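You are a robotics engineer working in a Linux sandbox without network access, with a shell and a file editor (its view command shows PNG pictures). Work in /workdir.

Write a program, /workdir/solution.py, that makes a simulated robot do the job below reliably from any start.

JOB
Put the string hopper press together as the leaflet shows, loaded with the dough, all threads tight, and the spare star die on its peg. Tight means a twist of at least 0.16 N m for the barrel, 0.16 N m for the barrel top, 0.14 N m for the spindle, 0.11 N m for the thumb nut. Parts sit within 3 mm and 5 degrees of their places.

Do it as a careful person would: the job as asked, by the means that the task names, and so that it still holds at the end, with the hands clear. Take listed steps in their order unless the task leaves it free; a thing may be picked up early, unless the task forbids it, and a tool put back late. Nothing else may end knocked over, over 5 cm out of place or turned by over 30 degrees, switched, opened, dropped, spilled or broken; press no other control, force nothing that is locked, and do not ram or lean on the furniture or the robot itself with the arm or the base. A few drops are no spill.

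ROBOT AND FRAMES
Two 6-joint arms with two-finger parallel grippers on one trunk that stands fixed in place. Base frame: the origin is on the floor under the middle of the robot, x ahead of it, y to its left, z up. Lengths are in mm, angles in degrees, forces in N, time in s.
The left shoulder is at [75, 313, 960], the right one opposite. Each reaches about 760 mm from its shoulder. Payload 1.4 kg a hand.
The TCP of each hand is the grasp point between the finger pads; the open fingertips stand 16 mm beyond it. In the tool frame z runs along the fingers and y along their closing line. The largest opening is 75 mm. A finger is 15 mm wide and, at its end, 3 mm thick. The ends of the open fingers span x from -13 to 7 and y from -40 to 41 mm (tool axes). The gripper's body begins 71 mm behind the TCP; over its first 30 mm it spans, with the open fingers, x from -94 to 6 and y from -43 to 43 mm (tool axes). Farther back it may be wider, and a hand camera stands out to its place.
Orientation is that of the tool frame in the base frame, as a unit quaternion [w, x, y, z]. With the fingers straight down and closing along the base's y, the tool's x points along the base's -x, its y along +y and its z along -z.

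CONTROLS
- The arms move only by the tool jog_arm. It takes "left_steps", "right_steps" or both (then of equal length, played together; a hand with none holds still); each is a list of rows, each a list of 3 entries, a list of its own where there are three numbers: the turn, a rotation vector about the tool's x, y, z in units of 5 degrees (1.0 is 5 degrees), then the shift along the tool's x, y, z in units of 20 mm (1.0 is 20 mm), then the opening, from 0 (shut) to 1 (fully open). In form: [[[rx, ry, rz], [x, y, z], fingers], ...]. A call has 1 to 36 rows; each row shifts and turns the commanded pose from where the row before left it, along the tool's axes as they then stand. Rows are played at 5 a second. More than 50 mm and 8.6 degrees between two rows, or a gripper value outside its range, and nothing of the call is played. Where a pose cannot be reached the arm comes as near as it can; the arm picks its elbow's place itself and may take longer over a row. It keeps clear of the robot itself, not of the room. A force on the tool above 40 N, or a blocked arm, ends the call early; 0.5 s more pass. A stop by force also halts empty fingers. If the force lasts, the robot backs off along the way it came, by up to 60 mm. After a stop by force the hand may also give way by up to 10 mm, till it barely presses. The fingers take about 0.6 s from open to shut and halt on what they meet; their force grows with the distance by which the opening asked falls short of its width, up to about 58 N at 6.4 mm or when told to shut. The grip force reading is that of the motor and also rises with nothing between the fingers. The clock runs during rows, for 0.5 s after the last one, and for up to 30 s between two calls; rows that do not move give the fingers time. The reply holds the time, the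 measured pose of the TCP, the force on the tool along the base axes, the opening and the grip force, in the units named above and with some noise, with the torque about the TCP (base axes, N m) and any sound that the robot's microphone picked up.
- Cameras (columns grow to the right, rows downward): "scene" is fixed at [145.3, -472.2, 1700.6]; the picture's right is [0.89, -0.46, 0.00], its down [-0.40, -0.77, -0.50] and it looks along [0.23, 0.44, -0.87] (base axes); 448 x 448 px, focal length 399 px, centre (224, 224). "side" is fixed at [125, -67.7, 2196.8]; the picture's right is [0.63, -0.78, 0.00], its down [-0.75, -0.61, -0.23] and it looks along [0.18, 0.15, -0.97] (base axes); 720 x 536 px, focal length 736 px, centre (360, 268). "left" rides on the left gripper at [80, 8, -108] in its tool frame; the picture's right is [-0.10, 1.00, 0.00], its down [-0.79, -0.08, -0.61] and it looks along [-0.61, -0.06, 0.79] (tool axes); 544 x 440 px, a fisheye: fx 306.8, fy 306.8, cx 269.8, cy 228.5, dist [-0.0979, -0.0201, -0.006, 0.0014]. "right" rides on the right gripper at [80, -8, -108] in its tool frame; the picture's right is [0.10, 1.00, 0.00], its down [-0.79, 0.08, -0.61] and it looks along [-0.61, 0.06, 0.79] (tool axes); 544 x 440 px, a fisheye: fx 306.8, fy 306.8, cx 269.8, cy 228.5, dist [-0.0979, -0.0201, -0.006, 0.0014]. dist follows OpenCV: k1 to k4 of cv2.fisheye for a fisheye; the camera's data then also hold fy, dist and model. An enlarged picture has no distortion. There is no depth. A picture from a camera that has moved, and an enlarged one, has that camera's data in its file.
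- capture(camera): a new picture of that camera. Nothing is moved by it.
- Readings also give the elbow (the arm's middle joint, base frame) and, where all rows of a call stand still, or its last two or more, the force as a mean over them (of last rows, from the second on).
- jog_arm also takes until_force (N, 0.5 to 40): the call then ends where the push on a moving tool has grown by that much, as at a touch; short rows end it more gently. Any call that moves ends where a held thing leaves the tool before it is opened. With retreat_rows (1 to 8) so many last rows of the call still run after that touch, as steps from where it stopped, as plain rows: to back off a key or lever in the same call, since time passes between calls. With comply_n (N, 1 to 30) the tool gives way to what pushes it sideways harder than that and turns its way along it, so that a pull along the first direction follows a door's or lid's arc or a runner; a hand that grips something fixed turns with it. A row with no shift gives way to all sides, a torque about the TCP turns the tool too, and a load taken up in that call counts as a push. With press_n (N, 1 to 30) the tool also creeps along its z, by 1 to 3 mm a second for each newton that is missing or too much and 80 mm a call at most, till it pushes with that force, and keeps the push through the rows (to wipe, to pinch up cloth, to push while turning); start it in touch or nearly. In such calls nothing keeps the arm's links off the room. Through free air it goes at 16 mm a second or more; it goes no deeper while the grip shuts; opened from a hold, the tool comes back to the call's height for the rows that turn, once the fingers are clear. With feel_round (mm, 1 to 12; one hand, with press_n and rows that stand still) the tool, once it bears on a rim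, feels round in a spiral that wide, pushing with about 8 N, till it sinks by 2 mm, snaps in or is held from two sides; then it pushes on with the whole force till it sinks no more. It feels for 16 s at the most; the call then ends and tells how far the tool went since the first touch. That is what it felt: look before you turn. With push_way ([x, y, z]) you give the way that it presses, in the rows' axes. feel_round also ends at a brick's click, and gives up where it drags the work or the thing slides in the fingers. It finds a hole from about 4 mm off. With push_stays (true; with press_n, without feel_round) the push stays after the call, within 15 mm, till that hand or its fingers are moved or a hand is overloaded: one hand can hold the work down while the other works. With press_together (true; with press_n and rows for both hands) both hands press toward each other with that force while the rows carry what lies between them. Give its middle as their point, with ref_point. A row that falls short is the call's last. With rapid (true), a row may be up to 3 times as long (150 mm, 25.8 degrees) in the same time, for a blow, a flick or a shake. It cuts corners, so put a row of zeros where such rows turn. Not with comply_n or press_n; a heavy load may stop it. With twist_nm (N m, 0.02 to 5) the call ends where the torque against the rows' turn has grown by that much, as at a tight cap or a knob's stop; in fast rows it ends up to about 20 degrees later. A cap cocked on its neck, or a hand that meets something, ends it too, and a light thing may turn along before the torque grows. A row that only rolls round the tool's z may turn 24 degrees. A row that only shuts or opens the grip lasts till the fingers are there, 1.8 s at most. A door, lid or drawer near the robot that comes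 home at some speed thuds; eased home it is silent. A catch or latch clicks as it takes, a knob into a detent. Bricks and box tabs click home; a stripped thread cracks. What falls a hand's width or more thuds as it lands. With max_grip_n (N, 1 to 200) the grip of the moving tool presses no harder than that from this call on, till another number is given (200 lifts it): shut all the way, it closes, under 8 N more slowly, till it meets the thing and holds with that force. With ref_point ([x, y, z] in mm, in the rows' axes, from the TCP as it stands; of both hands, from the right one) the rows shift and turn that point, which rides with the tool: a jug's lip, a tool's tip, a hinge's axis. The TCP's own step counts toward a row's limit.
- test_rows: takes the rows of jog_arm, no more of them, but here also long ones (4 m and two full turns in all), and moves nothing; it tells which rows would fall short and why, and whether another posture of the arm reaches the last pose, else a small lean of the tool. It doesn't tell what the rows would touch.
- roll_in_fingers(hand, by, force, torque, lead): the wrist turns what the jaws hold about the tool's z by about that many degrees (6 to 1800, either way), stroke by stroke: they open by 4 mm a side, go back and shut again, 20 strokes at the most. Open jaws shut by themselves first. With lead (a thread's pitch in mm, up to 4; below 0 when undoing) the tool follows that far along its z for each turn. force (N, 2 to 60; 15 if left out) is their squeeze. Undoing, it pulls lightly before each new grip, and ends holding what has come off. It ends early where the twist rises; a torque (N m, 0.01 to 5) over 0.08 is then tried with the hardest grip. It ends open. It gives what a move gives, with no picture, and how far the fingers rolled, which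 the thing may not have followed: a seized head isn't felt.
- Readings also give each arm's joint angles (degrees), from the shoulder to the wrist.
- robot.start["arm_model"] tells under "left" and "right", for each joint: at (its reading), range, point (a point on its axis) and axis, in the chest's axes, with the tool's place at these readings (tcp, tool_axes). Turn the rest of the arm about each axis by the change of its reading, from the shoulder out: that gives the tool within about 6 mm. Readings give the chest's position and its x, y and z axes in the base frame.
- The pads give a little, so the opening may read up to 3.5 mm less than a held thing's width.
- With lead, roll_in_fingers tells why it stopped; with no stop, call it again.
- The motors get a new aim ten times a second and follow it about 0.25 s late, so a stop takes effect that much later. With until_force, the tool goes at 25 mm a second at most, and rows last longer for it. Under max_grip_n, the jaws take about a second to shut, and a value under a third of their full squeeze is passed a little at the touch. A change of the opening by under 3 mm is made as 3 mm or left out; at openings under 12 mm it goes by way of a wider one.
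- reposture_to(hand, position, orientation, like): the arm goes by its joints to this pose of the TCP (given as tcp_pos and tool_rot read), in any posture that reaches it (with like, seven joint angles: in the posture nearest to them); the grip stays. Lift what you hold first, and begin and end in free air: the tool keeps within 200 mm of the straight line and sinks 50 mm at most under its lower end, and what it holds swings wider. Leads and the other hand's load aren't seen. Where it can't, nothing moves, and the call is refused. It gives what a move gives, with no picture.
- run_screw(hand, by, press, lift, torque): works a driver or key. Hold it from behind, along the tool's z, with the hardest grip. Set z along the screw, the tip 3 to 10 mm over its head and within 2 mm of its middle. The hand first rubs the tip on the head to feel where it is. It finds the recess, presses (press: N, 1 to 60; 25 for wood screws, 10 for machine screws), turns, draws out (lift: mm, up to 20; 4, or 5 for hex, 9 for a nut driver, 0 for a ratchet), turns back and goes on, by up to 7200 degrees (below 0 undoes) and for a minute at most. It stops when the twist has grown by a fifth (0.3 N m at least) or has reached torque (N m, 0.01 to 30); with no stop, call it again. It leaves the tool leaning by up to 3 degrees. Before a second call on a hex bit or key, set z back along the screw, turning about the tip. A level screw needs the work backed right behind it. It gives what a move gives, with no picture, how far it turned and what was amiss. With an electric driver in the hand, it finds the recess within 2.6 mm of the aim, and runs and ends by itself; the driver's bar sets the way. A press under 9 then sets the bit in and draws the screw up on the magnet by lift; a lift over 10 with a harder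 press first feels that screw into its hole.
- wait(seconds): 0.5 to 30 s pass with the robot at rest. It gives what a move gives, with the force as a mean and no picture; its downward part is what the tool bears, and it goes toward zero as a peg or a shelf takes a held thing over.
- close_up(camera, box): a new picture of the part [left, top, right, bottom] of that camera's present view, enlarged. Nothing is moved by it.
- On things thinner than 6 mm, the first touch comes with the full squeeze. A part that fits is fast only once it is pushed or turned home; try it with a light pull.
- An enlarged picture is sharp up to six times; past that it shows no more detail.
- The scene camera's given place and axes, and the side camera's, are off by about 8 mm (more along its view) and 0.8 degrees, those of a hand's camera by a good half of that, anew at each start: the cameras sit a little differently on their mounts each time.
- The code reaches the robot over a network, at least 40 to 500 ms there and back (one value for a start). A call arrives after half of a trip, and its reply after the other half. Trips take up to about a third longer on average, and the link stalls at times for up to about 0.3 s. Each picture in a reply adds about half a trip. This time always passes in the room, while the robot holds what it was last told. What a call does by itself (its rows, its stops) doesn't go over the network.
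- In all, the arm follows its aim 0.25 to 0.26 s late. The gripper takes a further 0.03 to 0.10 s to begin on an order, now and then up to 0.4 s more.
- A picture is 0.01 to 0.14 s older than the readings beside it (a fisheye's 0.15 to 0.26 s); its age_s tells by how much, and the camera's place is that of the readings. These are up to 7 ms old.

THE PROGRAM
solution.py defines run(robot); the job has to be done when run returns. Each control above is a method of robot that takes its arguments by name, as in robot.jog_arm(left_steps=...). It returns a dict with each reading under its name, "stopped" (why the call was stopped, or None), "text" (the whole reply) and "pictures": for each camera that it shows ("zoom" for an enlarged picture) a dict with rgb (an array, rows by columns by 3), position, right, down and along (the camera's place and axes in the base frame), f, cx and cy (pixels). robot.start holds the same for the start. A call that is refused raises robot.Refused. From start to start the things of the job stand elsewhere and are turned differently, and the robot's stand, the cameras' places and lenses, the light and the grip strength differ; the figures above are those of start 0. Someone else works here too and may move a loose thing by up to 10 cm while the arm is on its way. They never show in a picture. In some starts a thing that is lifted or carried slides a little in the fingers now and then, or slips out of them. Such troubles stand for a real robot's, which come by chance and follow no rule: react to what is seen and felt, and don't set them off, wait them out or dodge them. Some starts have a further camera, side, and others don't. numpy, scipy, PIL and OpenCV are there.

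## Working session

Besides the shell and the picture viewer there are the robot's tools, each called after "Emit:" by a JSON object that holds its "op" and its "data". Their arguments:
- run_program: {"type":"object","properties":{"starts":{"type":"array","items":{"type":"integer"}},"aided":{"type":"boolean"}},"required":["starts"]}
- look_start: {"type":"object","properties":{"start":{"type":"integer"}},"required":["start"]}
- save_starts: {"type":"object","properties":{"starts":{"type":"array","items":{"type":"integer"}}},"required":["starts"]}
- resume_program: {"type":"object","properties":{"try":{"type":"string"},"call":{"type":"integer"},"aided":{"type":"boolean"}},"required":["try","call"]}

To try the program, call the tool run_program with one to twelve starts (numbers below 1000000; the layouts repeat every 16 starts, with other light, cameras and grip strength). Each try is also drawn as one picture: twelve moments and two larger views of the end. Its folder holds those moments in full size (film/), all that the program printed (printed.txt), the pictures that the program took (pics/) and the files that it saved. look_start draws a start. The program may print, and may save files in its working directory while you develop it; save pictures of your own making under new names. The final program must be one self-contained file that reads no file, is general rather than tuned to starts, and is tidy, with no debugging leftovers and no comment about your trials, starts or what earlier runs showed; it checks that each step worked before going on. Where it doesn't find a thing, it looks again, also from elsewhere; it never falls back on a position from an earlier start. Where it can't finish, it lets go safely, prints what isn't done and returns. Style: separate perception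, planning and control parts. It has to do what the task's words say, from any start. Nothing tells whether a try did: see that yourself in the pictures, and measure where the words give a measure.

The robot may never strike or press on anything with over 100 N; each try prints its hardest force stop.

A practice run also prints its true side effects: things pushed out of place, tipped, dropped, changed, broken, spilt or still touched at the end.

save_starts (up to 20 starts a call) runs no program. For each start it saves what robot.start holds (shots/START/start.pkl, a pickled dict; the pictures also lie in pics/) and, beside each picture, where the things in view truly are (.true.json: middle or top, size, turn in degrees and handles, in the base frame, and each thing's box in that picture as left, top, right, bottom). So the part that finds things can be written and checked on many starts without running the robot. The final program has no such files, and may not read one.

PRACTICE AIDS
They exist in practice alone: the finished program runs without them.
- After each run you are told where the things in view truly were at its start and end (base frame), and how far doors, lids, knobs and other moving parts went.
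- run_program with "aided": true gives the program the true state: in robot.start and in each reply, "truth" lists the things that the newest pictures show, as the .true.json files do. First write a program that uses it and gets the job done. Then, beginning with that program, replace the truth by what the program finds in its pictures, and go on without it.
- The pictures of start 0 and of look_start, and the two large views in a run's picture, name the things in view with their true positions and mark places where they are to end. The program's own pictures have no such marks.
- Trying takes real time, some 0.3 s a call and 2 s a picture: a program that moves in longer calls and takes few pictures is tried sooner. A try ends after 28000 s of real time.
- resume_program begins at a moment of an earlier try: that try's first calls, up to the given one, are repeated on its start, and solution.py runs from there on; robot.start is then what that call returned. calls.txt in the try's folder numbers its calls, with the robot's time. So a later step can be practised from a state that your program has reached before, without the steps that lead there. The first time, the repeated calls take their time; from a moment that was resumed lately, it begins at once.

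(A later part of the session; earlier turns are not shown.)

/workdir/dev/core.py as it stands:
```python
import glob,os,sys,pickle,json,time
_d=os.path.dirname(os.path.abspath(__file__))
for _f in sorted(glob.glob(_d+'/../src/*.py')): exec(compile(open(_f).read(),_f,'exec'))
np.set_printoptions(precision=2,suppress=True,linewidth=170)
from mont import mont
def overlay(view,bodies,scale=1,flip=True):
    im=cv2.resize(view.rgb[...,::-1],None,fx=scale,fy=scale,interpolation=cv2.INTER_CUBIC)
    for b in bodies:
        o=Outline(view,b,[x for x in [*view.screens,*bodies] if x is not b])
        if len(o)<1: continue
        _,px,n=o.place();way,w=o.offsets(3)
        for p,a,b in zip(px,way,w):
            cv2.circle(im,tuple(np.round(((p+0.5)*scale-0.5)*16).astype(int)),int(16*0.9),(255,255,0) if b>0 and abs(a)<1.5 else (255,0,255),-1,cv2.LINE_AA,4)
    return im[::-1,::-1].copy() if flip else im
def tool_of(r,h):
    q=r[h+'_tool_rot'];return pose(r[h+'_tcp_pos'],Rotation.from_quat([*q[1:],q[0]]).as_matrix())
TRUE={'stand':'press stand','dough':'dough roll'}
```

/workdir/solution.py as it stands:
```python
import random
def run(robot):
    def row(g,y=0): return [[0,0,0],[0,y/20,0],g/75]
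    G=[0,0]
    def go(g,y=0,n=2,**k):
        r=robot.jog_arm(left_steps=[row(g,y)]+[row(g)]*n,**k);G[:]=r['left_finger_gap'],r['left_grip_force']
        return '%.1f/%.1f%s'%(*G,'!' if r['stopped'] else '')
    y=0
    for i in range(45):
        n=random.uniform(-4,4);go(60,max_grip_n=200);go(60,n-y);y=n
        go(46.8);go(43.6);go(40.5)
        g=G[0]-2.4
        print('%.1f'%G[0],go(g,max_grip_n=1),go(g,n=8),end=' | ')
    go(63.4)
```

```bash
cd /workdir; sed -n 1,330p src/60_job.py
```

```text
# ======================================================================
# Control: the job
# ======================================================================

# Looks at the stand from which an arm learns its errors: distance, turn, tilt and roll.
LESSONS = ((290, 0, 10, 0), (250, 55, 5, 0), (330, 25, 30, 12), (250, -55, 5, 0),
           (330, -25, 30, -12), (220, 0, 20, 0))
# Places to look for parts from: ahead, aside of the stand's first place, and the hand's turn.
SURVEY_SPOTS = ((470, 265, 0), (470, 200, 25), (520, 320, -25), (380, 265, 0), (400, 60, 0))
# The tray on which each part is looked for first.
TRAYS = {kind: "left" if kind in (STAR_DIE, BRASS_DIE, DOUGH, TOP) else "right" for kind in PARTS}
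ATTEMPTS = 14
DRAG = 11.0             # about what it takes to slide the stand
SCREW_PUSH = 2.0
LAST_STRETCH = 45.0     # the end of a thread, which is turned in small steps
FIRM_TWIST = 1.8 * max(kind.tight for kind in PARTS)


class Job:
    """Does the leaflet's steps one by one, and checks each by sight or by feel."""

    def __init__(self, robot):
        self.robot = robot
        chest = pose(robot.start["chest position"])
        reckoner = Reckoner({side: Chain(robot.start["arm_model"][side], chest) for side in SIDES})
        self.arms = {side: Arm(robot, side, reckoner) for side in SIDES}
        self.world = World(reckoner)
        self.middle = 0.0       # the y of the stand as it was found, between the two trays
        self.parked = set()
        self.working = self.arms[SIDES[0]]      # the arm that has moved last

    # Getting about

    def travel(self, arm, joints):
        """Takes the arm through free air to a posture."""
        if joints is None:
            raise Trouble("a pose is out of reach")
        self.parked.discard(arm)
        self.working = arm
        arm.relax()
        arm.follow(free_path(self.world, arm, joints))

    @staticmethod
    def slide(arm, goal, speed=12.0, whole=True):
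        """Takes the hand straight to a pose."""
        arm.follow(straight_path(arm, goal, whole=whole), speed)

    def park(self, arm):
        yaw = 25 * np.sign(arm.foot[1])
        tip = arm.foot * (1, 1, 0) + 270 * heading(yaw) + UP * (self.world.table + 230)
        if arm not in self.parked:
            self.travel(arm, reach(arm, hand_pose(tip, yaw, 10)))
            self.parked.add(arm)

    def make_room(self, arm):
        """Takes the other arm out of this one's way."""
        for other in self.arms.values():
            if other is not arm:
                self.park(other)

    def nearer_arm(self):
        return min(self.arms.values(), key=lambda arm: norm(arm.foot - self.world.stand[:3, 3]))

    def back_out(self, arm, distance=30.0):
        """Draws the open hand back along its fingers."""
        self.slide(arm, backed(arm.tool, distance), whole=False)

    # Getting to know the table

    def spot_stand(self):
        """Finds the stand roughly, in the pictures at hand or else from new places."""
        world, pictures = self.world, self.robot.start["pictures"]
        frame = world.find_stand(
            *(View(picture) for name, picture in pictures.items() if name not in SIDES),
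            *(arm.place_view(View(pictures[side])) for side, arm in self.arms.items()))
        for arm in self.arms.values():
            if frame is None:
                self.travel(arm, vantage(world, arm, np.array([480, 0, world.table]), 400))
                frame = world.find_stand(arm.look())
                self.park(arm)
        if frame is None:
            raise Trouble("the stand is not to be seen")
        world.reckoner.put_stand(frame)

    def see_press(self, arm, points, doubted=None, slide=4.0):
        """Looks at the press and corrects the hand's pose by it, searching for it if need be."""
        world = self.world
        view = arm.look(points if not arm.held else np.vstack([points, *arm.load().hulls()]))
        if arm.held and not fit_hold(arm, view, [world.press()]):
            raise Trouble(f"the {arm.held.name} is not to be seen in the hand")
        if world.fix_hand(arm, view, doubted, slide):
            return view
        view = arm.look() if view.dist is None else view
        if world.fix_hand(arm, view, doubted, slide, world.find_stand(view)):
            return view
        raise Trouble("the stand is not to be seen")

    def learn_arm(self, arm):
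        """Looks at the stand from several sides, which shows the arm's and the camera's errors."""
        world, mounted, learnt = self.world, False, 0
        fingers = np.vstack([finger_cut(i, FULL_GAP, side) for i in (0, 1) for side in (-1, 1)])
        arm.asked_gap = FULL_GAP
        self.make_room(arm)
        for distance, *stance in LESSONS:
            with suppress(Trouble):
                plate = apply(world.stand, (PLATE[0], 0, 30))
                self.travel(arm, vantage(world, arm, plate, distance, *stance))
                mounted = mounted or fit_camera_mount(arm, arm.look(apply(arm.tool, 1.2 * fingers)))
                if mounted and not learnt:
                    view = arm.look()
                    world.fix_hand(arm, view, slide=20, guess=world.find_stand(view))
                if mounted:
                    corners = np.vstack(world.press().hulls())
                    self.see_press(arm, corners, slide=8 if learnt > 2 else 20)
                    learnt += 1
        if learnt < 3:
            raise Trouble(f"the {arm.side} arm could not be measured")

    def survey(self, arm, kinds, upset=None):
        """Looks over the table from one place after another till these parts are found.

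        Doubtful sightings are enlarged, as are those of a part that may have fallen over.
        """
        world, side = self.world, np.sign(arm.foot[1])
        for x, y, turn in SURVEY_SPOTS:
            point = np.array([x, self.middle + side * y, world.table])
            joints = vantage(world, arm, point, 370, side * turn, tilt=5, below=24)
            if joints is None:
                continue
            self.travel(arm, joints)
            view = arm.look()
            world.map_bare_table(view)
            world.find_parts(view, upset)
            for kind in kinds:
                if kind in world.loose and (kind is upset or not world.knows(kind)):
                    points = around(apply(world.loose[kind], UP * kind.height / 2),
                                    max(kind.radius, kind.height / 2) + 20)
                    if view.shows(points).all() and arm.frame(points):
                        world.examine(arm.look(points), kind, upset)
            if all(map(world.knows, kinds)):
                return

    def look_round(self, arm):
        """Looks at the table before the stand, and at the tray on this arm's side."""
        world = self.world
        self.travel(arm, vantage(world, arm, world.stand[:3, 3] - (110, 0, 0), 370, 0, 0, 0, 20))
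        world.map_bare_table(arm.look())
        self.survey(arm, [kind for kind in PARTS if TRAYS[kind] == arm.side])

    def prepare(self):
        self.persist("to find the stand", self.spot_stand)
        self.middle = self.world.stand[1, 3]
        for arm in self.arms.values():
            self.persist(f"to measure the {arm.side} arm", self.learn_arm, arm)
            self.persist("to find the parts", self.look_round, arm)

    def hover_over_ring(self, arm):
        """Brings the open hand over the stand's ring. Returns its bearing and its tilt."""
        world = self.world
        for _ in range(3):
            tip = apply(world.stand, UP * STAND.grip.height)
            yaws = rate_yaws(arm, tip)
            _, yaw, tilt = min(((*best_yaw(world, arm, tip, yaws, tilt, FULL_GAP, 35), tilt)
                                for tilt in range(10, 50, 5)), key=lambda item: item[0])
            if yaw is None:
                raise Trouble("the stand cannot be reached")
            self.travel(arm, reach(arm, hand_pose(tip + UP * 30, yaw, tilt)))
            self.see_press(arm, around(tip, 70))
            if norm(apply(world.stand, UP * STAND.grip.height) - tip) < 10:
                return yaw, tilt
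        raise Trouble("the stand is not where it was")

    def drag_stand(self):
        """Takes the stand by its ring and slides it over the table."""
        world, arm = self.world, self.nearer_arm()
        arm.asked_gap = FULL_GAP
        self.make_room(arm)
        yaw, tilt = self.hover_over_ring(arm)
        shift = plan_drag(world, self.arms)
        if shift is None:
            return
        # The fingers reach round the ring a little, so that the pull wedges it between them.
        behind = -8 * heading(yaw) * (heading(yaw) @ unit(shift))
        goal = hand_pose(apply(world.stand, UP * STAND.grip.height) + behind, yaw, tilt)
        self.slide(arm, shifted(goal, UP * 6))
        arm.settle(goal, FINGERTIP, across=2, height=1.5)
        if arm.close(STAND.grip):
            grasp = inverse(arm.tool) @ world.stand
            path = straight_path(arm, shifted(arm.tool, shift), 18, whole=False)
            arm.pull(path, DRAG * unit(shift))
            world.reckoner.put_stand(arm.tool @ grasp)
        arm.set_gap(FULL_GAP)
        self.back_out(arm, 40)
        self.see_press(arm, around(apply(world.stand, UP * 40), 90), slide=8)

    def draw_stand_near(self):
        """Slides the stand toward the robot, where both hands can work on it from above."""
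        with suppress(Trouble):
            for _ in range(4):
                if plan_drag(self.world, self.arms) is not None:
                    self.persist("to slide the stand", self.drag_stand)

    # Taking a part

    def see_part(self, arm, kind, *slides):
        """Finds a loose part exactly, if it lies within one of these distances of where it was."""
        world, before = self.world, self.world.loose[kind]
        points = np.vstack(Group(kind.shapes, before).hulls())
        for slide in slides:
            view = arm.look(np.vstack([points + slide + 3, points - slide - 3]))
            if world.fix_part(view, kind, slide):
                if has_fallen(world.loose[kind]) != has_fallen(before):
                    raise Trouble(f"the {kind.name} lies the other way up")
                return
        world.rethink(view, kind)
        raise Trouble(f"the {kind.name} is not as it was")

    def locate(self, kind):
        """Searches the table for a part, however it lies, on its own tray first."""
        for arm in sorted(self.arms.values(), key=lambda arm: arm.side != TRAYS[kind]):
            if not self.world.knows(kind):
                self.make_room(arm)
                self.survey(arm, [kind], kind)
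        if kind not in self.world.loose:
            if kind in self.world.homes:    # it may be in the press, which the next attempt checks
                self.world.fitted[kind] = upright(*kind.seat)
            raise Trouble(f"the {kind.name} is not to be seen")

    def take(self, kind, arm, yaw, tilt):
        """Picks a part up."""
        world, grip = self.world, grip_on(kind, self.world.loose[kind])
        hover = hover_height(kind, grip)
        world.tried.append((world.loose[kind][:3, 3], yaw))

        def grasp(above=0.0):
            return shifted(grasp_pose(kind, world.loose[kind], yaw, tilt), UP * above)

        self.make_room(arm)
        arm.asked_gap = grip.opening
        self.travel(arm, reach(arm, grasp(hover)))
        self.see_part(arm, kind, 10, 40)
        arm.settle(grasp(hover), FINGERTIP, across=3, height=8, lean=3)
        self.slide(arm, grasp(1.0))
        for _ in range(3):
            arm.settle(grasp(), FINGERTIP, across=1.3, height=grip.leeway, rounds=8)
            self.see_part(arm, kind, 3)
            miss = arm.miss(grasp(), FINGERTIP)
            if norm(miss[:2]) < 2.0 and abs(miss[2]) < grip.leeway + 0.5:
                break
        if not arm.close(grip):
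            raise Trouble(f"the fingers did not close on the {kind.name}")
        frame = world.remove(kind)
        arm.take_hold(kind, frame)
        place = footing(kind, frame)
        arm.source = place, hand_yaw(arm.tool), tilt if has_fallen(frame) else None
        self.slide(arm, shifted(arm.tool, UP * (35 if kind.holder else 18)), whole=False)

    def put_back(self, arm):
        """Sets the held part down on the table."""
        if not arm.held:
            return
        kind, goal = arm.held, resting_pose(arm, *arm.source)
        standing = not has_fallen(goal @ arm.hold)
        self.travel(arm, reach(arm, shifted(goal, UP * 35)))
        for level in (26, 1) if kind.holder and standing else (6, 1):
            self.slide(arm, shifted(goal, UP * level), speed=6)
            arm.settle(shifted(goal, UP * level), arm.hold[:3, 3], across=0.8, rounds=8)
        if arm.source[2] is None:
            self.world.restore(kind, righted(goal @ arm.hold))
        self.let_go(arm)

    def let_go(self, arm):
        arm.held = None
        arm.set_gap(arm.grip.width + 10)
        self.back_out(arm)

    # Bringing it to its seat

    def over_seat(self, kind, level):
        """The point over a part's seat at this height from the table."""
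        return apply(self.world.stand, (*kind.seat[:2], level))

    def level(self, arm):
        """The height of the held part's underside from the table."""
        return arm.load().position[2] - self.world.table

    def bring(self, arm):
        """Carries the part to some way over its mouth. Returns the hand's bearing there."""
        world, kind = self.world, arm.held
        tilt = hand_tilt(carrying_pose(arm, arm.load().position, hand_yaw(arm.tool)))
        for _ in range(3):
            point = self.over_seat(kind, kind.mouth + RISE)
            yaw = plan_seating(world, arm, kind, tilt)[1]
            if yaw is None:
                break
            self.travel(arm, reach(arm, carrying_pose(arm, point, yaw)))
            self.see_press(arm, around(self.over_seat(kind, kind.mouth - 20), 70))
            if norm(self.over_seat(kind, kind.mouth + RISE) - point) < 8:
                world.tried.append((point, yaw))
                return yaw
        raise Trouble(f"the {kind.name} cannot be brought to its place")

    def line_up(self, arm, yaw, mouth, above=4.0, falling=False):
        """Holds the part so that sinking, or falling, takes it to a mouth. Tells if it is so."""
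        kind = arm.held

        def goal(level):
            way = -UP if falling else arm.sinking(arm.hold[:3, 3])[0]
            return carrying_pose(arm, self.over_seat(kind, mouth) - way * (level - mouth), yaw)

        if abs(self.level(arm) - mouth - above) > 3:
            self.slide(arm, goal(mouth + above + 1))
        for _ in range(5):
            arm.settle(goal(mouth + above), arm.hold[:3, 3], across=2.5, height=1.8, rounds=6)
            level = max(self.level(arm), mouth + 1)
            arm.settle(goal(level), arm.hold[:3, 3], 0.75 * kind.play, 3, 3, rounds=8)
            self.see_press(arm, around(self.over_seat(kind, mouth), 50), slide=0)
            miss = arm.miss(goal(self.level(arm)), arm.hold[:3, 3])
            if norm(miss[:2]) < kind.play or (self.level(arm) < mouth - 1 and not falling):
                return True
        return False

    def enter(self, arm, yaw, mouth, depth):
        """Lowers the part by some depth into or over a mouth, again and again till it goes."""
        kind = arm.held
        for turn in (0, 0, 4, -4, 8, -8):
            self.line_up(arm, yaw + turn, mouth)
            check(arm.sink(self.level(arm) - mouth + depth + 1.5))
```

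```bash
cd /workdir; sed -n 330,600p src/60_job.py
```

```text
            check(arm.sink(self.level(arm) - mouth + depth + 1.5))
            self.see_press(arm, around(self.over_seat(kind, mouth), 50), slide=0)
            if self.level(arm) < mouth - 0.45 * depth:
                return
            check(arm.sink(-4))
        raise Trouble(f"the {kind.name} does not go in")

    def put_in(self, arm, yaw):
        """Takes the part from over its mouth down to where it is let go or its thread begins."""
        kind = arm.held
        if kind is BRASS_DIE:
            # The fingers cannot follow it into its recess, so it falls the last little way.
            over_tips = (arm.load().position - apply(arm.tool, FINGERTIP))[2]
            if not self.line_up(arm, yaw, kind.mouth + max(over_tips, 0), 2.5, falling=True):
                raise Trouble(f"the {kind.name} does not come to rest over its recess")
            return
        self.enter(arm, yaw, kind.mouth, min(kind.mouth - kind.release, 6))
        if kind is HANDLE:
            self.enter(arm, yaw, SQUARE_MOUTH, SQUARE_MOUTH - kind.release)
        elif self.level(arm) > kind.release + 2.5:
            point = self.over_seat(kind, kind.release)
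            self.slide(arm, carrying_pose(arm, point, hand_yaw(arm.tool)), speed=6)

    def place(self, arm):
        """Puts the held part in, starts its thread if it has one, and lets go."""
        self.put_in(arm, self.bring(arm))
        self.count_in(arm, self.start_thread(arm) if arm.held.pitch else 0.0)
        self.let_go(arm)

    def count_in(self, arm, advance=0.0):
        """Counts the held part as in its seat, or as this far down its thread."""
        kind = arm.held
        level = kind.release - advance if kind.pitch else kind.seat[2]
        facing = yaw_of(inverse(self.world.stand) @ arm.load().pose)
        self.world.fitted[kind] = upright(*kind.seat[:2], level, facing)

    def confirm(self, arm, kind):
        """Looks whether a part that was let go lies in its seat, from other sides if in doubt."""
        world, point, places = self.world, self.over_seat(kind, kind.release), []
        for turn in (None, 30, -30):
            with suppress(Trouble):
                if turn:
                    self.travel(arm, vantage(world, arm, point, 240, turn, below=6))
                view = self.see_press(arm, around(point, 60), kind)
                place, seated = world.find_in_seat(view, kind)
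                if seated:
                    return
                places.append(place)
        if not places:
            raise Trouble("the press is not to be seen")
        world.unseat(kind, next((place for place in places if place is not None), None))
        raise Trouble(f"the {kind.name} is not in its seat")

    # Threads

    def turn(self, arm, aim, angle, pitch=0.0, push=0.0, **options):
        """Turns the hand about the press's axis, from the pose it aims at, along a thread.

        Returns the new aim and the angle that was turned, which is less after a stop.
        """
        def screwed(by):
            return shifted(turned(aim, UP * by, self.world.stand[:3, 3]), UP * by * pitch / 360)

        angles = np.linspace(0, angle, 2 + int(abs(angle) / 8))
        if arm.swing([screwed(by) for by in angles], push, **options):
            angle = angle / 2 + wrap(hand_yaw(arm.tool) - hand_yaw(aim) - angle / 2)
        return screwed(angle), angle

    def start_thread(self, arm):
        """Gives the held part its first stroke. Returns how far down that takes it."""
        kind = arm.held
        aim = carrying_pose(arm, self.over_seat(kind, kind.release), hand_yaw(arm.tool))
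        stroke = max(stroke_range(self.world, arm, aim)[0], -LONGEST_STROKE)
        angle = self.turn(arm, aim, stroke, kind.pitch, SCREW_PUSH, twist_nm=0.15)[1]
        if not arm.feels() or angle > 0.5 * stroke:
            raise Trouble(f"the {kind.name} does not take its thread")
        arm.relax()
        return -angle * kind.pitch / 360

    def grip_point(self, kind):
        return apply(self.world.stand @ self.world.fitted[kind], UP * kind.twirl.height)

    def see_thread(self, arm, kind):
        view = self.see_press(arm, around(self.grip_point(kind) - UP * 20, 60), kind)
        if not self.world.fix_height(view, kind):
            raise Trouble(f"the {kind.name} is not to be seen on its thread")

    def wind(self, arm, kind, yaw, tilt):
        """Turns the open hand round a part on its thread to a bearing."""
        tip = self.grip_point(kind) + UP * 3 * (kind is NUT)
        now = hand_yaw(arm.tool), hand_tilt(arm.tool)
        straight = outward(arm, tip)
        change = np.array([wrap(yaw - straight) - wrap(now[0] - straight), tilt - now[1]])
        shares = np.linspace(0, 1, 2 + int(norm(change) / 8))
        check(arm.swing([hand_pose(tip, *(now + share * change)) for share in shares]))

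    def grip_anew(self, arm, kind, yaw, tilt, look):
        """Winds the open hand back and grips a part on its thread."""
        arm.relax()
        self.wind(arm, kind, yaw, tilt)
        if look:
            self.see_thread(arm, kind)
        arm.settle(hand_pose(self.grip_point(kind), yaw, tilt), FINGERTIP, across=2.5,
                   height=kind.twirl.leeway + 1, lean=3, rounds=4)
        if not arm.close(kind.twirl):
            raise Trouble(f"the fingers did not close on the {kind.name}")

    def tighten(self, arm, kind, stroke, idle):
        """Turns on in small steps till the twist is firm, or as firm as grip and stand allow.

        idle is what the twist reads in free turning. Tells if the part is tight.
        """
        aim, twists = arm.tool, [0.0]
        while stroke < 0:
            aim, angle = self.turn(arm, aim, -4 if twists[-1] < 0.06 else -2, kind.pitch)
            stroke -= min(angle, -1)
            twists.append(arm.twist - idle)
            reached = np.convolve(twists, (0.5, 0.5), "valid")
            yielding = len(reached) > 8 and reached[-6:].max() < reached[:-6].max() + 0.02
            if reached[-1] > FIRM_TWIST or (yielding and reached.max() > 1.3 * kind.tight):
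                self.turn(arm, aim, 1.5, kind.pitch)
                return True
        return False

    def run_down(self, arm, kind, running, tightening):
        """Turns a part down its thread stroke by stroke, and tightens it.

        Each of the two kinds of stroke has a tilt and two end bearings. The tightening begins
        where the part is nearly home, or where the strokes stall.
        """
        frame, idle, stalls = self.world.fitted[kind], [], 0
        for count in range(60):
            left = (frame[2, 3] - kind.seat[2]) * 360 / kind.pitch - LAST_STRETCH
            loose = left > 10 and stalls < 2
            tilt, low, high = running if loose else tightening
            if not loose:
                high = min(high, (low + high) / 2 + 40)
            self.grip_anew(arm, kind, high, tilt, look=count % 4 == 3)
            if loose:
                stroke = max(low - high, -left)
                angle = self.turn(arm, arm.tool, stroke, kind.pitch, twist_nm=0.15)[1]
                frame[2, 3] += angle * kind.pitch / 360
                tight, stalls = False, 0 if angle == stroke else stalls + 1
                if not stalls:
                    idle.append(arm.twist)
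            else:
                tight, stalls = self.tighten(arm, kind, low - high, np.median(idle or [0.08])), 0
            arm.set_gap(kind.twirl.width + 14)
            if tight:
                frame[2, 3] = kind.seat[2]
                return
        raise Trouble(f"the {kind.name} does not get tight")

    def screw_home(self, kind):
        """Screws a part that has taken its thread home with the nearer arm."""
        world, arm, hover = self.world, self.nearer_arm(), hover_height(kind, kind.twirl)
        running, tightening = (plan_strokes(world, arm, self.grip_point(kind), wanted, hover)
                               for wanted in (180, 60))
        stance = outward(arm, self.grip_point(kind)), running[0]
        self.make_room(arm)
        arm.asked_gap = kind.twirl.opening
        self.travel(arm, reach(arm, backed(hand_pose(self.grip_point(kind), *stance), hover)))
        self.see_thread(arm, kind)
        self.slide(arm, hand_pose(self.grip_point(kind) + UP * 2, *stance))
        self.run_down(arm, kind, running, tightening)
        self.wind(arm, kind, *stance)
        self.back_out(arm, 20)
        self.confirm(arm, kind)
        if kind is SPINDLE:
            world.fix_square(arm.look(around(self.over_seat(kind, HANDLE.seat[2]), 25)))
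        with suppress(Trouble):
            self.back_out(arm, hover - 15)

    # The job as a whole

    def step_back(self, arm):
        """Brings the hand into free air after a mishap. A part that is still held stays so."""
        if arm in self.parked:
            return
        arm.relax()
        if arm.held and not arm.feels():
            if norm((arm.load().position - self.over_seat(arm.held, 0))[:2]) < 15:
                self.count_in(arm)      # it may have fallen in, which the next attempt checks
            arm.held = None
        with suppress(Trouble):
            if arm.held:
                arm.mishaps += 1
                rise = np.clip(arm.held.mouth + 10 - self.level(arm), 5, 50)
                self.slide(arm, shifted(arm.tool, UP * rise), whole=False)
            else:
                arm.set_gap(max(arm.asked_gap, arm.gap + 10))
                self.back_out(arm)

    def persist(self, aim, step, *arguments):
        """Does a step, and after a mishap does it again."""
        for attempt in range(1, ATTEMPTS + 1):
            try:
                return step(*arguments)
            except (Trouble, self.robot.Refused, *MISREADINGS) as trouble:
                print(f"Attempt {attempt} {aim} failed: {trouble}.")
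                self.step_back(self.working)
        raise Trouble(f"it was not possible {aim}")

    def get_hold_of(self, kind):
        """Returns the arm that holds a part. After two mishaps the part is taken anew.

        A part that has fallen over is first set up again.
        """
        world, arms = self.world, self.arms.values()
        if self.working.mishaps > 1:
            self.put_back(self.working)
        for _ in range(5):
            if self.working.held:
                return self.working
            if kind not in world.loose:
                self.locate(kind)
            grasp = plan_grasp(world, arms, kind)
            if grasp:
                self.take(kind, *grasp)
            else:
                grasp, release = plan_righting(world, arms, kind)
                self.take(kind, *grasp)
                self.working.source = release
                self.put_back(self.working)
        raise Trouble(f"the {kind.name} does not stay upright")

    def fit(self, kind):
        """Fits one part, going on from wherever a mishap has left it."""
        placed = kind in self.world.fitted
        if not placed:
            self.place(self.get_hold_of(kind))
        if placed or not kind.pitch:
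            self.confirm(self.working, kind)
        if kind.pitch:
            self.screw_home(kind)

    def withdraw(self):
        """Sets down what is still held, and takes the hands clear."""
        for arm in (self.working, *self.arms.values()):
            with suppress(Trouble):
                self.persist("to set a part down", self.put_back, arm)
            with suppress(Trouble):
                self.persist("to take a hand clear", self.park, arm)


def run(robot):
    """Does the job, or as much of it as can be done."""
    job, open_parts = Job(robot), list(PARTS)
    try:
        job.prepare()
        job.draw_stand_near()
        while open_parts:
            job.world.tried.clear()
            job.persist(f"to fit the {open_parts[0].name}", job.fit, open_parts[0])
            del open_parts[0]
        print("The press is together, and the star die is on its peg.")
    except Trouble as trouble:
        print(f"Stopped: {trouble}. Not done:", ", ".join(kind.name for kind in open_parts))
    job.withdraw()
```

```bash
cd /workdir; cat src/*.py > solution.py; cmp solution.py dev/old/solution_071.py && echo same; ls runs | tail -30; ls runs/071_start113 runs/071_start113/pics | head -60; cat dev/t34.py; cat dev/hooks.py
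```

```text
same
070_start102
070_start103
070_start104
070_start105
070_start106
070_start91
070_start96
070_start97
070_start98
070_start99
071_start107
071_start108
071_start109
071_start110
071_start111
071_start112
071_start113
071_start114
071_start115
071_start116
071_start118
071_start120
072_start118
073_start118
074_start118
075_start118
076_start118
077_start118
078_start118
079_start118
runs/071_start113:
calls.txt
film
film.png
pics
printed.txt
solution.py

runs/071_start113/pics:
000_left.json
000_left.png
000_right.json
000_right.png
000_scene.json
000_scene.png
000_side.json
000_side.png
006_zoom.json
006_zoom.png
007_left.json
007_left.png
008_zoom.json
008_zoom.png
012_zoom.json
012_zoom.png
017_zoom.json
017_zoom.png
021_zoom.json
021_zoom.png
025_zoom.json
025_zoom.png
029_left.json
029_left.png
032_left.json
032_left.png
036_left.json
036_left.png
043_zoom.json
043_zoom.png
044_right.json
044_right.png
045_zoom.json
045_zoom.png
049_zoom.json
049_zoom.png
053_zoom.json
053_zoom.png
057_zoom.json
057_zoom.png
061_zoom.json
061_zoom.png
065_right.json
065_right.png
069_right.json
069_right.png
070_zoom.json
070_zoom.png
074_right.json
074_right.png
078_right.json
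from core import *
KINDS={k.name:k for k in (STAND,*PARTS)}
def looks(run):
    f=open(f'/workdir/runs/{run}/looks.pkl','rb');L={}
    while True:
        try: r=pickle.load(f)
        except EOFError: break
        L[r['n']]=r
    return L
def picture(run,r):
    for p in sorted(glob.glob(f'/workdir/runs/{run}/pics/*.json')):
        d=json.load(open(p))
        if 'position' in d and np.allclose(d['position'],r['position'],atol=0.06) and abs(d['f']-r['f'])<0.1 and np.allclose([d['cx']-.5,d['cy']-.5],r['centre'],atol=.1):
            d['rgb']=cv2.imread(p[:-5]+'.png')[...,::-1].copy();v=View(d,r['pose']);v.screens=[Group(hand_shapes(r['gap']),r['tool'])];return v
if __name__=='__main__':
    run='063_start36';L=looks(run);ims=[]
    for n in (99,102,103,112,113,123):
        r=L[n];v=picture(run,r);t=time.time()
        found=sorted(search(v,STAR_DIE,r['stand'][2,3],True),key=lambda x:-x[0])
        print(n,'%.1fs'%(time.time()-t),[('%.2f'%s,round(norm(lean_of(f))),round(bearing(f[:3,2])),f[:3,3].round().tolist()) for s,f in found[:4]])
        if found: cv2.imwrite(f'/tmp/o{n}.jpg',overlay(v,[Group(STAR_DIE.shapes,found[0][1])]))


# ---------------- dev hooks (never part of the final program)
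import pickle,time,os,traceback,json
RAW=open('raw.log','w',buffering=1)
np.set_printoptions(precision=2,suppress=True,linewidth=170)
LOG=open('dev.log','w',buffering=1);CALLS=[0];PIC=[0];T0=time.time();LAST={};SAVE_RAW=False
def log(*a): print('[%d]'%CALLS[0],*a,file=LOG)
def say(*a): log(*a);print(*a)
class Counting:
    def __init__(s,robot): s._r=robot;s.start=robot.start;s.Refused=robot.Refused
    def __getattr__(s,n):
        f=getattr(s._r,n)
        def g(**k):
            r=f(**k);CALLS[0]+=1;LAST[n]=r
            for t in r.get('truth',[]) if isinstance(r.get('truth'),list) else []: LAST['T'+t['name']]=t
            extra=[l for l in r['text'].split('\n') if not l.startswith(('clock','left_','right_','chest','left joints','right joints','truth'))]
            if n not in('capture','close_up') and (r.get('stopped') or extra): log('TEXT',n,r.get('stopped'),extra)
            return r
        return g
def overlay(view,bodies):
    im=view.rgb[...,::-1].copy()
    for b in bodies:
        o=Outline(view,b,[x for x in [*view.screens,*bodies] if x is not b])
        if len(o)<1: continue
        _,px,n=o.place();way,w=o.offsets(3)
        for p,a,b in zip(px,way,w):
            cv2.circle(im,tuple(np.round(p*16).astype(int)),12,(255,255,0) if b>0 and abs(a)<1.5 else (255,0,255),-1,cv2.LINE_AA,4)
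    return im[::-1,::-1].copy()
_fit=fit_edges
def fit_edges(view,expected,spread,obstacles=(),slide=0.0,reach=8.0,start=None):
    r=_fit(view,expected,spread,obstacles,slide,reach,start)
    import sys
    who=sys._getframe(1).f_code.co_name
    if who=='fit': who=sys._getframe(2).f_code.co_name
    if who!='search':
        if not hasattr(view,'n'): view.n=CALLS[0];view.drawn=[]
        view.drawn=[d for d in view.drawn if d[0]!=who]+[(who,Group(expected.shapes,r.pose))]
        sc=view.screens;view.screens=sc[:1];im=overlay(view,[d[1] for d in view.drawn]);view.screens=sc
        cv2.imwrite('v%04d.jpg'%view.n,im.astype(np.uint8),[1,92])
        log('fit',who,'sup %.2f'%r.support,'d',difference(r.pose,expected.pose),'sd',np.diag(r.covariance)**.5)
    return r
_note=Arm.note
def note(s,reply):
    j0=s.joints;_note(s,reply);import sys
    f=sys._getframe(2);who=f.f_code.co_name+'<'+f.f_back.f_code.co_name
    if sys._getframe(1).f_code.co_name=='look':
        who='LOOK'
    log(s.side[0],who,'t%.0f'%reply['clock'],'tip',apply(s.tool,FINGERTIP).round(1),'lag',s.order-s.ease,'mv',s.joints-j0,'b',s.bias.round(1),'gap',s.gap,reply[s.side+'_grip_force'],'f',np.array(reply.get(s.side+'_mean force',reply[s.side+'_contact_force'])).round(1),'m',reply[s.side+'_moment'])
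    RAW.write(json.dumps([CALLS[0],s.side,who,reply[s.side+'_joint angles'],reply[s.side+'_tcp_pos'],reply[s.side+'_tool_rot'],s.order.round(3).tolist(),s.joints.round(3).tolist()])+'\n')
Arm.note=note
KINDS={k.name:k for k in (STAND,*PARTS)}
ARMKEYS=('grip','first_hold','mount','joints','order','gap','asked_gap','play','hold','lens','source','mishaps','bias')
def dump(job,name):
    w=job.world;r=w.reckoner
    d=dict(calls=CALLS[0],homes={k.name:v for k,v in w.homes.items()},sightings=[(x.kind.name,x.pose,x.score) for x in w.sightings],trust={k.name:v for k,v in w.trust.items()},working=job.working.side,middle=job.middle,parked=[a.side for a in job.parked],rk=(r.errors,r.covariance,r.stand),fitted={k.name:v for k,v in w.fitted.items()},loose={k.name:v for k,v in w.loose.items()},bare=w.bare,
      arms={h:({k:(a.grip and vars(a.grip)) if k=='grip' else getattr(a,k) for k in ARMKEYS},a.held and a.held.name) for h,a in job.arms.items()},start={k:v for k,v in job.robot.start.items() if k!='truth'})
    pickle.dump(d,open(name+'.pkl','wb'));log('CHECKPOINT',name,CALLS[0],'real %.0fs'%(time.time()-T0))
def restore(robot,path):
    d=pickle.load(open(path,'rb'));robot=Counting(robot);robot.start=d['start'];job=Job(robot);w=job.world;r=w.reckoner;CALLS[0]=d['calls']
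    r.errors,r.covariance,r.stand=d['rk'];w.fitted={KINDS[k]:v for k,v in d['fitted'].items()};w.loose={KINDS[k]:v for k,v in d['loose'].items()};w.bare=d['bare']
    w.trust={k:d.get('trust',{}).get(k.name,.6) for k in PARTS}
    w.sightings=[Sighting(KINDS[k],p,c) for k,p,c in d.get('sightings',())]
    job.working=job.arms[d.get('working','right')];job.middle=d.get('middle',0);job.parked={job.arms[s] for s in d.get('parked',())}
    for h,(a,held) in d['arms'].items():
        for k,v in a.items():
            if k in ARMKEYS: setattr(job.arms[h],k,v)
        job.arms[h].held=held and KINDS[held];job.arms[h].grip=Grip(**a['grip']) if a.get('grip') else held and KINDS[held].grip
    w.homes={KINDS[k]:v for k,v in d.get('homes',{}).items()}
    return job
TRUE={'stand':'press stand','dough':'dough roll'}
def true(kind):
    t=LAST.get('T'+TRUE.get(kind.name,kind.name));return t and (t['centre'],t['foot_top_z'],t['yaw'],t['tilt'])
def guarded(f):
    def run(robot):
        try: f(robot)
        except Exception: say(*[f"{f.name}:{f.lineno}" for f in traceback.extract_tb(__import__("sys").exc_info()[2])],traceback.format_exc().splitlines()[-1][:200])
    return run
def rel(kind):
    t=true(kind);s=true(STAND)
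    if not t or not s: return 'no truth'
    ring=np.array(s[0][:2])+25*heading(s[2])[:2];seat=ring+kind.seat[0]*heading(s[2])[:2]
    return 'off %s z %d yaw %d tilt %d stand %s %d'%((np.array(t[0][:2])-seat).round(),t[1][0]-720,wrap(t[2]-s[2]),t[3],ring.round(),s[2])
_look=Arm.look;_place=Arm.place_view;JOB=[];RECS=open('looks.pkl','wb')
def record(s,v):
    if not JOB: return
    w=JOB[0].world
    pickle.dump(dict(n=CALLS[0],side=s.side,f=v.f,centre=v.centre,position=list(v.read),pose=v.pose,tool=s.tool,gap=s.gap,held=s.held and s.held.name,hold=s.hold,stand=w.stand,
      fitted={k.name:x for k,x in w.fitted.items()},loose={k.name:x for k,x in w.loose.items()},truth={k[1:]:t for k,t in LAST.items() if k[0]=='T'}),RECS);RECS.flush()
_vinit=View.__init__
def vinit(s,picture,frame=None): _vinit(s,picture,frame);s.read=picture['position']
View.__init__=vinit
def place(s,v): _place(s,v);record(s,v);return v
Arm.place_view=place
_jinit=Job.__init__
def jinit(s,robot): _jinit(s,robot);JOB[:]=[s]
Job.__init__=jinit
def watch(name):
    f=getattr(Job,name)
    def g(s,*a,**k):
        kind=next((x for x in a if isinstance(x,Kind)),None) or next((x.held for x in a if isinstance(x,Arm)),None)
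        try: r=f(s,*a,**k)
        except Trouble as t:
            log('TROUBLE',name,kind and kind.name,t,kind and true(kind));raise
        log('WATCH',name,kind and kind.name,'est z %.1f'%s.world.fitted[kind][2,3] if kind in s.world.fitted else '',kind and rel(kind),r if isinstance(r,(bool,float)) else '')
        if name in('fit','prepare','draw_stand_near','take','place'): dump(s,'cp%04d_%s_%s'%(CALLS[0],name,kind.name.split()[-1] if kind else ''))
        return r
    setattr(Job,name,g)
for _n in ('prepare','draw_stand_near','locate','take','bring','put_in','start_thread','place','confirm','see_thread','tighten','screw_home','fit','step_back','put_back','drag_stand','learn_arm'): watch(_n)
_fp=World.find_parts
def fp(s,v,u=None):
    _fp(s,v,u);log('CLAIMS',*['%s %.2f(%d)'%(k.name,s.trust[k],norm(f[:2,3]-true(k)[0][:2]) if true(k) else -1) for k,f in s.loose.items()])
World.find_parts=fp
_ex=World.examine
def ex(s,v,k,u=None):
    _ex(s,v,k,u);f=s.loose.get(k)
    log('CLAIMS examine',k.name,f is not None and '%.2f lean %d bearing %d at %s'%(s.trust[k],norm(lean_of(f)),bearing(f[:3,2]),footing(k,f).round()),true(k))
    if f is not None: cv2.imwrite('v%04d.jpg'%CALLS[0],overlay(v,[Group(k.shapes,f)]))
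World.examine=ex
_run=run
_pr=plan_righting
def plan_righting(w,arms,kind):
    r=_pr(w,arms,kind);(a,yaw,tilt),(place,fy,ft)=r;f=w.loose[kind];l=lean_toward(f,yaw)
    log('WATCH plan_righting',kind.name,a.side,'lean %d grasp %d %d'%(l,wrap(yaw-outward(a,f[:3,3])),tilt),'release',place.round(),round(wrap(fy-outward(a,place))),ft,'left %d'%(tilt+l-ft));return r
def topple(job,kind,turn=85,drop=3,side=1,place=None):
    """dev only: lays a part over, or (turn=0) sets it on the tray floor"""
    w=job.world;f=w.loose[kind];arm=job.arms[TRAYS[kind]]
    t0=45 if turn else 10
    c,yaw=rate_grasp(w,arm,kind,rate_yaws(arm,f[:3,3]),t0)
    while yaw is None: t0+=5 if not turn else -5;c,yaw=rate_grasp(w,arm,kind,rate_yaws(arm,f[:3,3]),t0)
    job.take(kind,arm,yaw,t0)
    w.loose[kind]=pose(turn=(0,90,0)) if kind.waist else np.eye(4)
    opts=release_options(w,arm,kind) if place is None else None;del w.loose[kind]
    if place is None:
        c,(p,y,t)=min(opts,key=lambda o:0.3*o[0]+abs(t0-turn-o[1][2])+5*(np.sign(wrap(o[1][1]-outward(arm,o[1][0])))!=side))
    else: p,y,t=np.array([*place,w.table+4]),outward(arm,np.array([*place,0])),t0-turn
    arm.source=(p+UP*drop,y,t);job.put_back(arm);job.park(arm);arm.look()
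    log('WATCH toppled',kind.name,t0,t,p.round(),true(kind))
```

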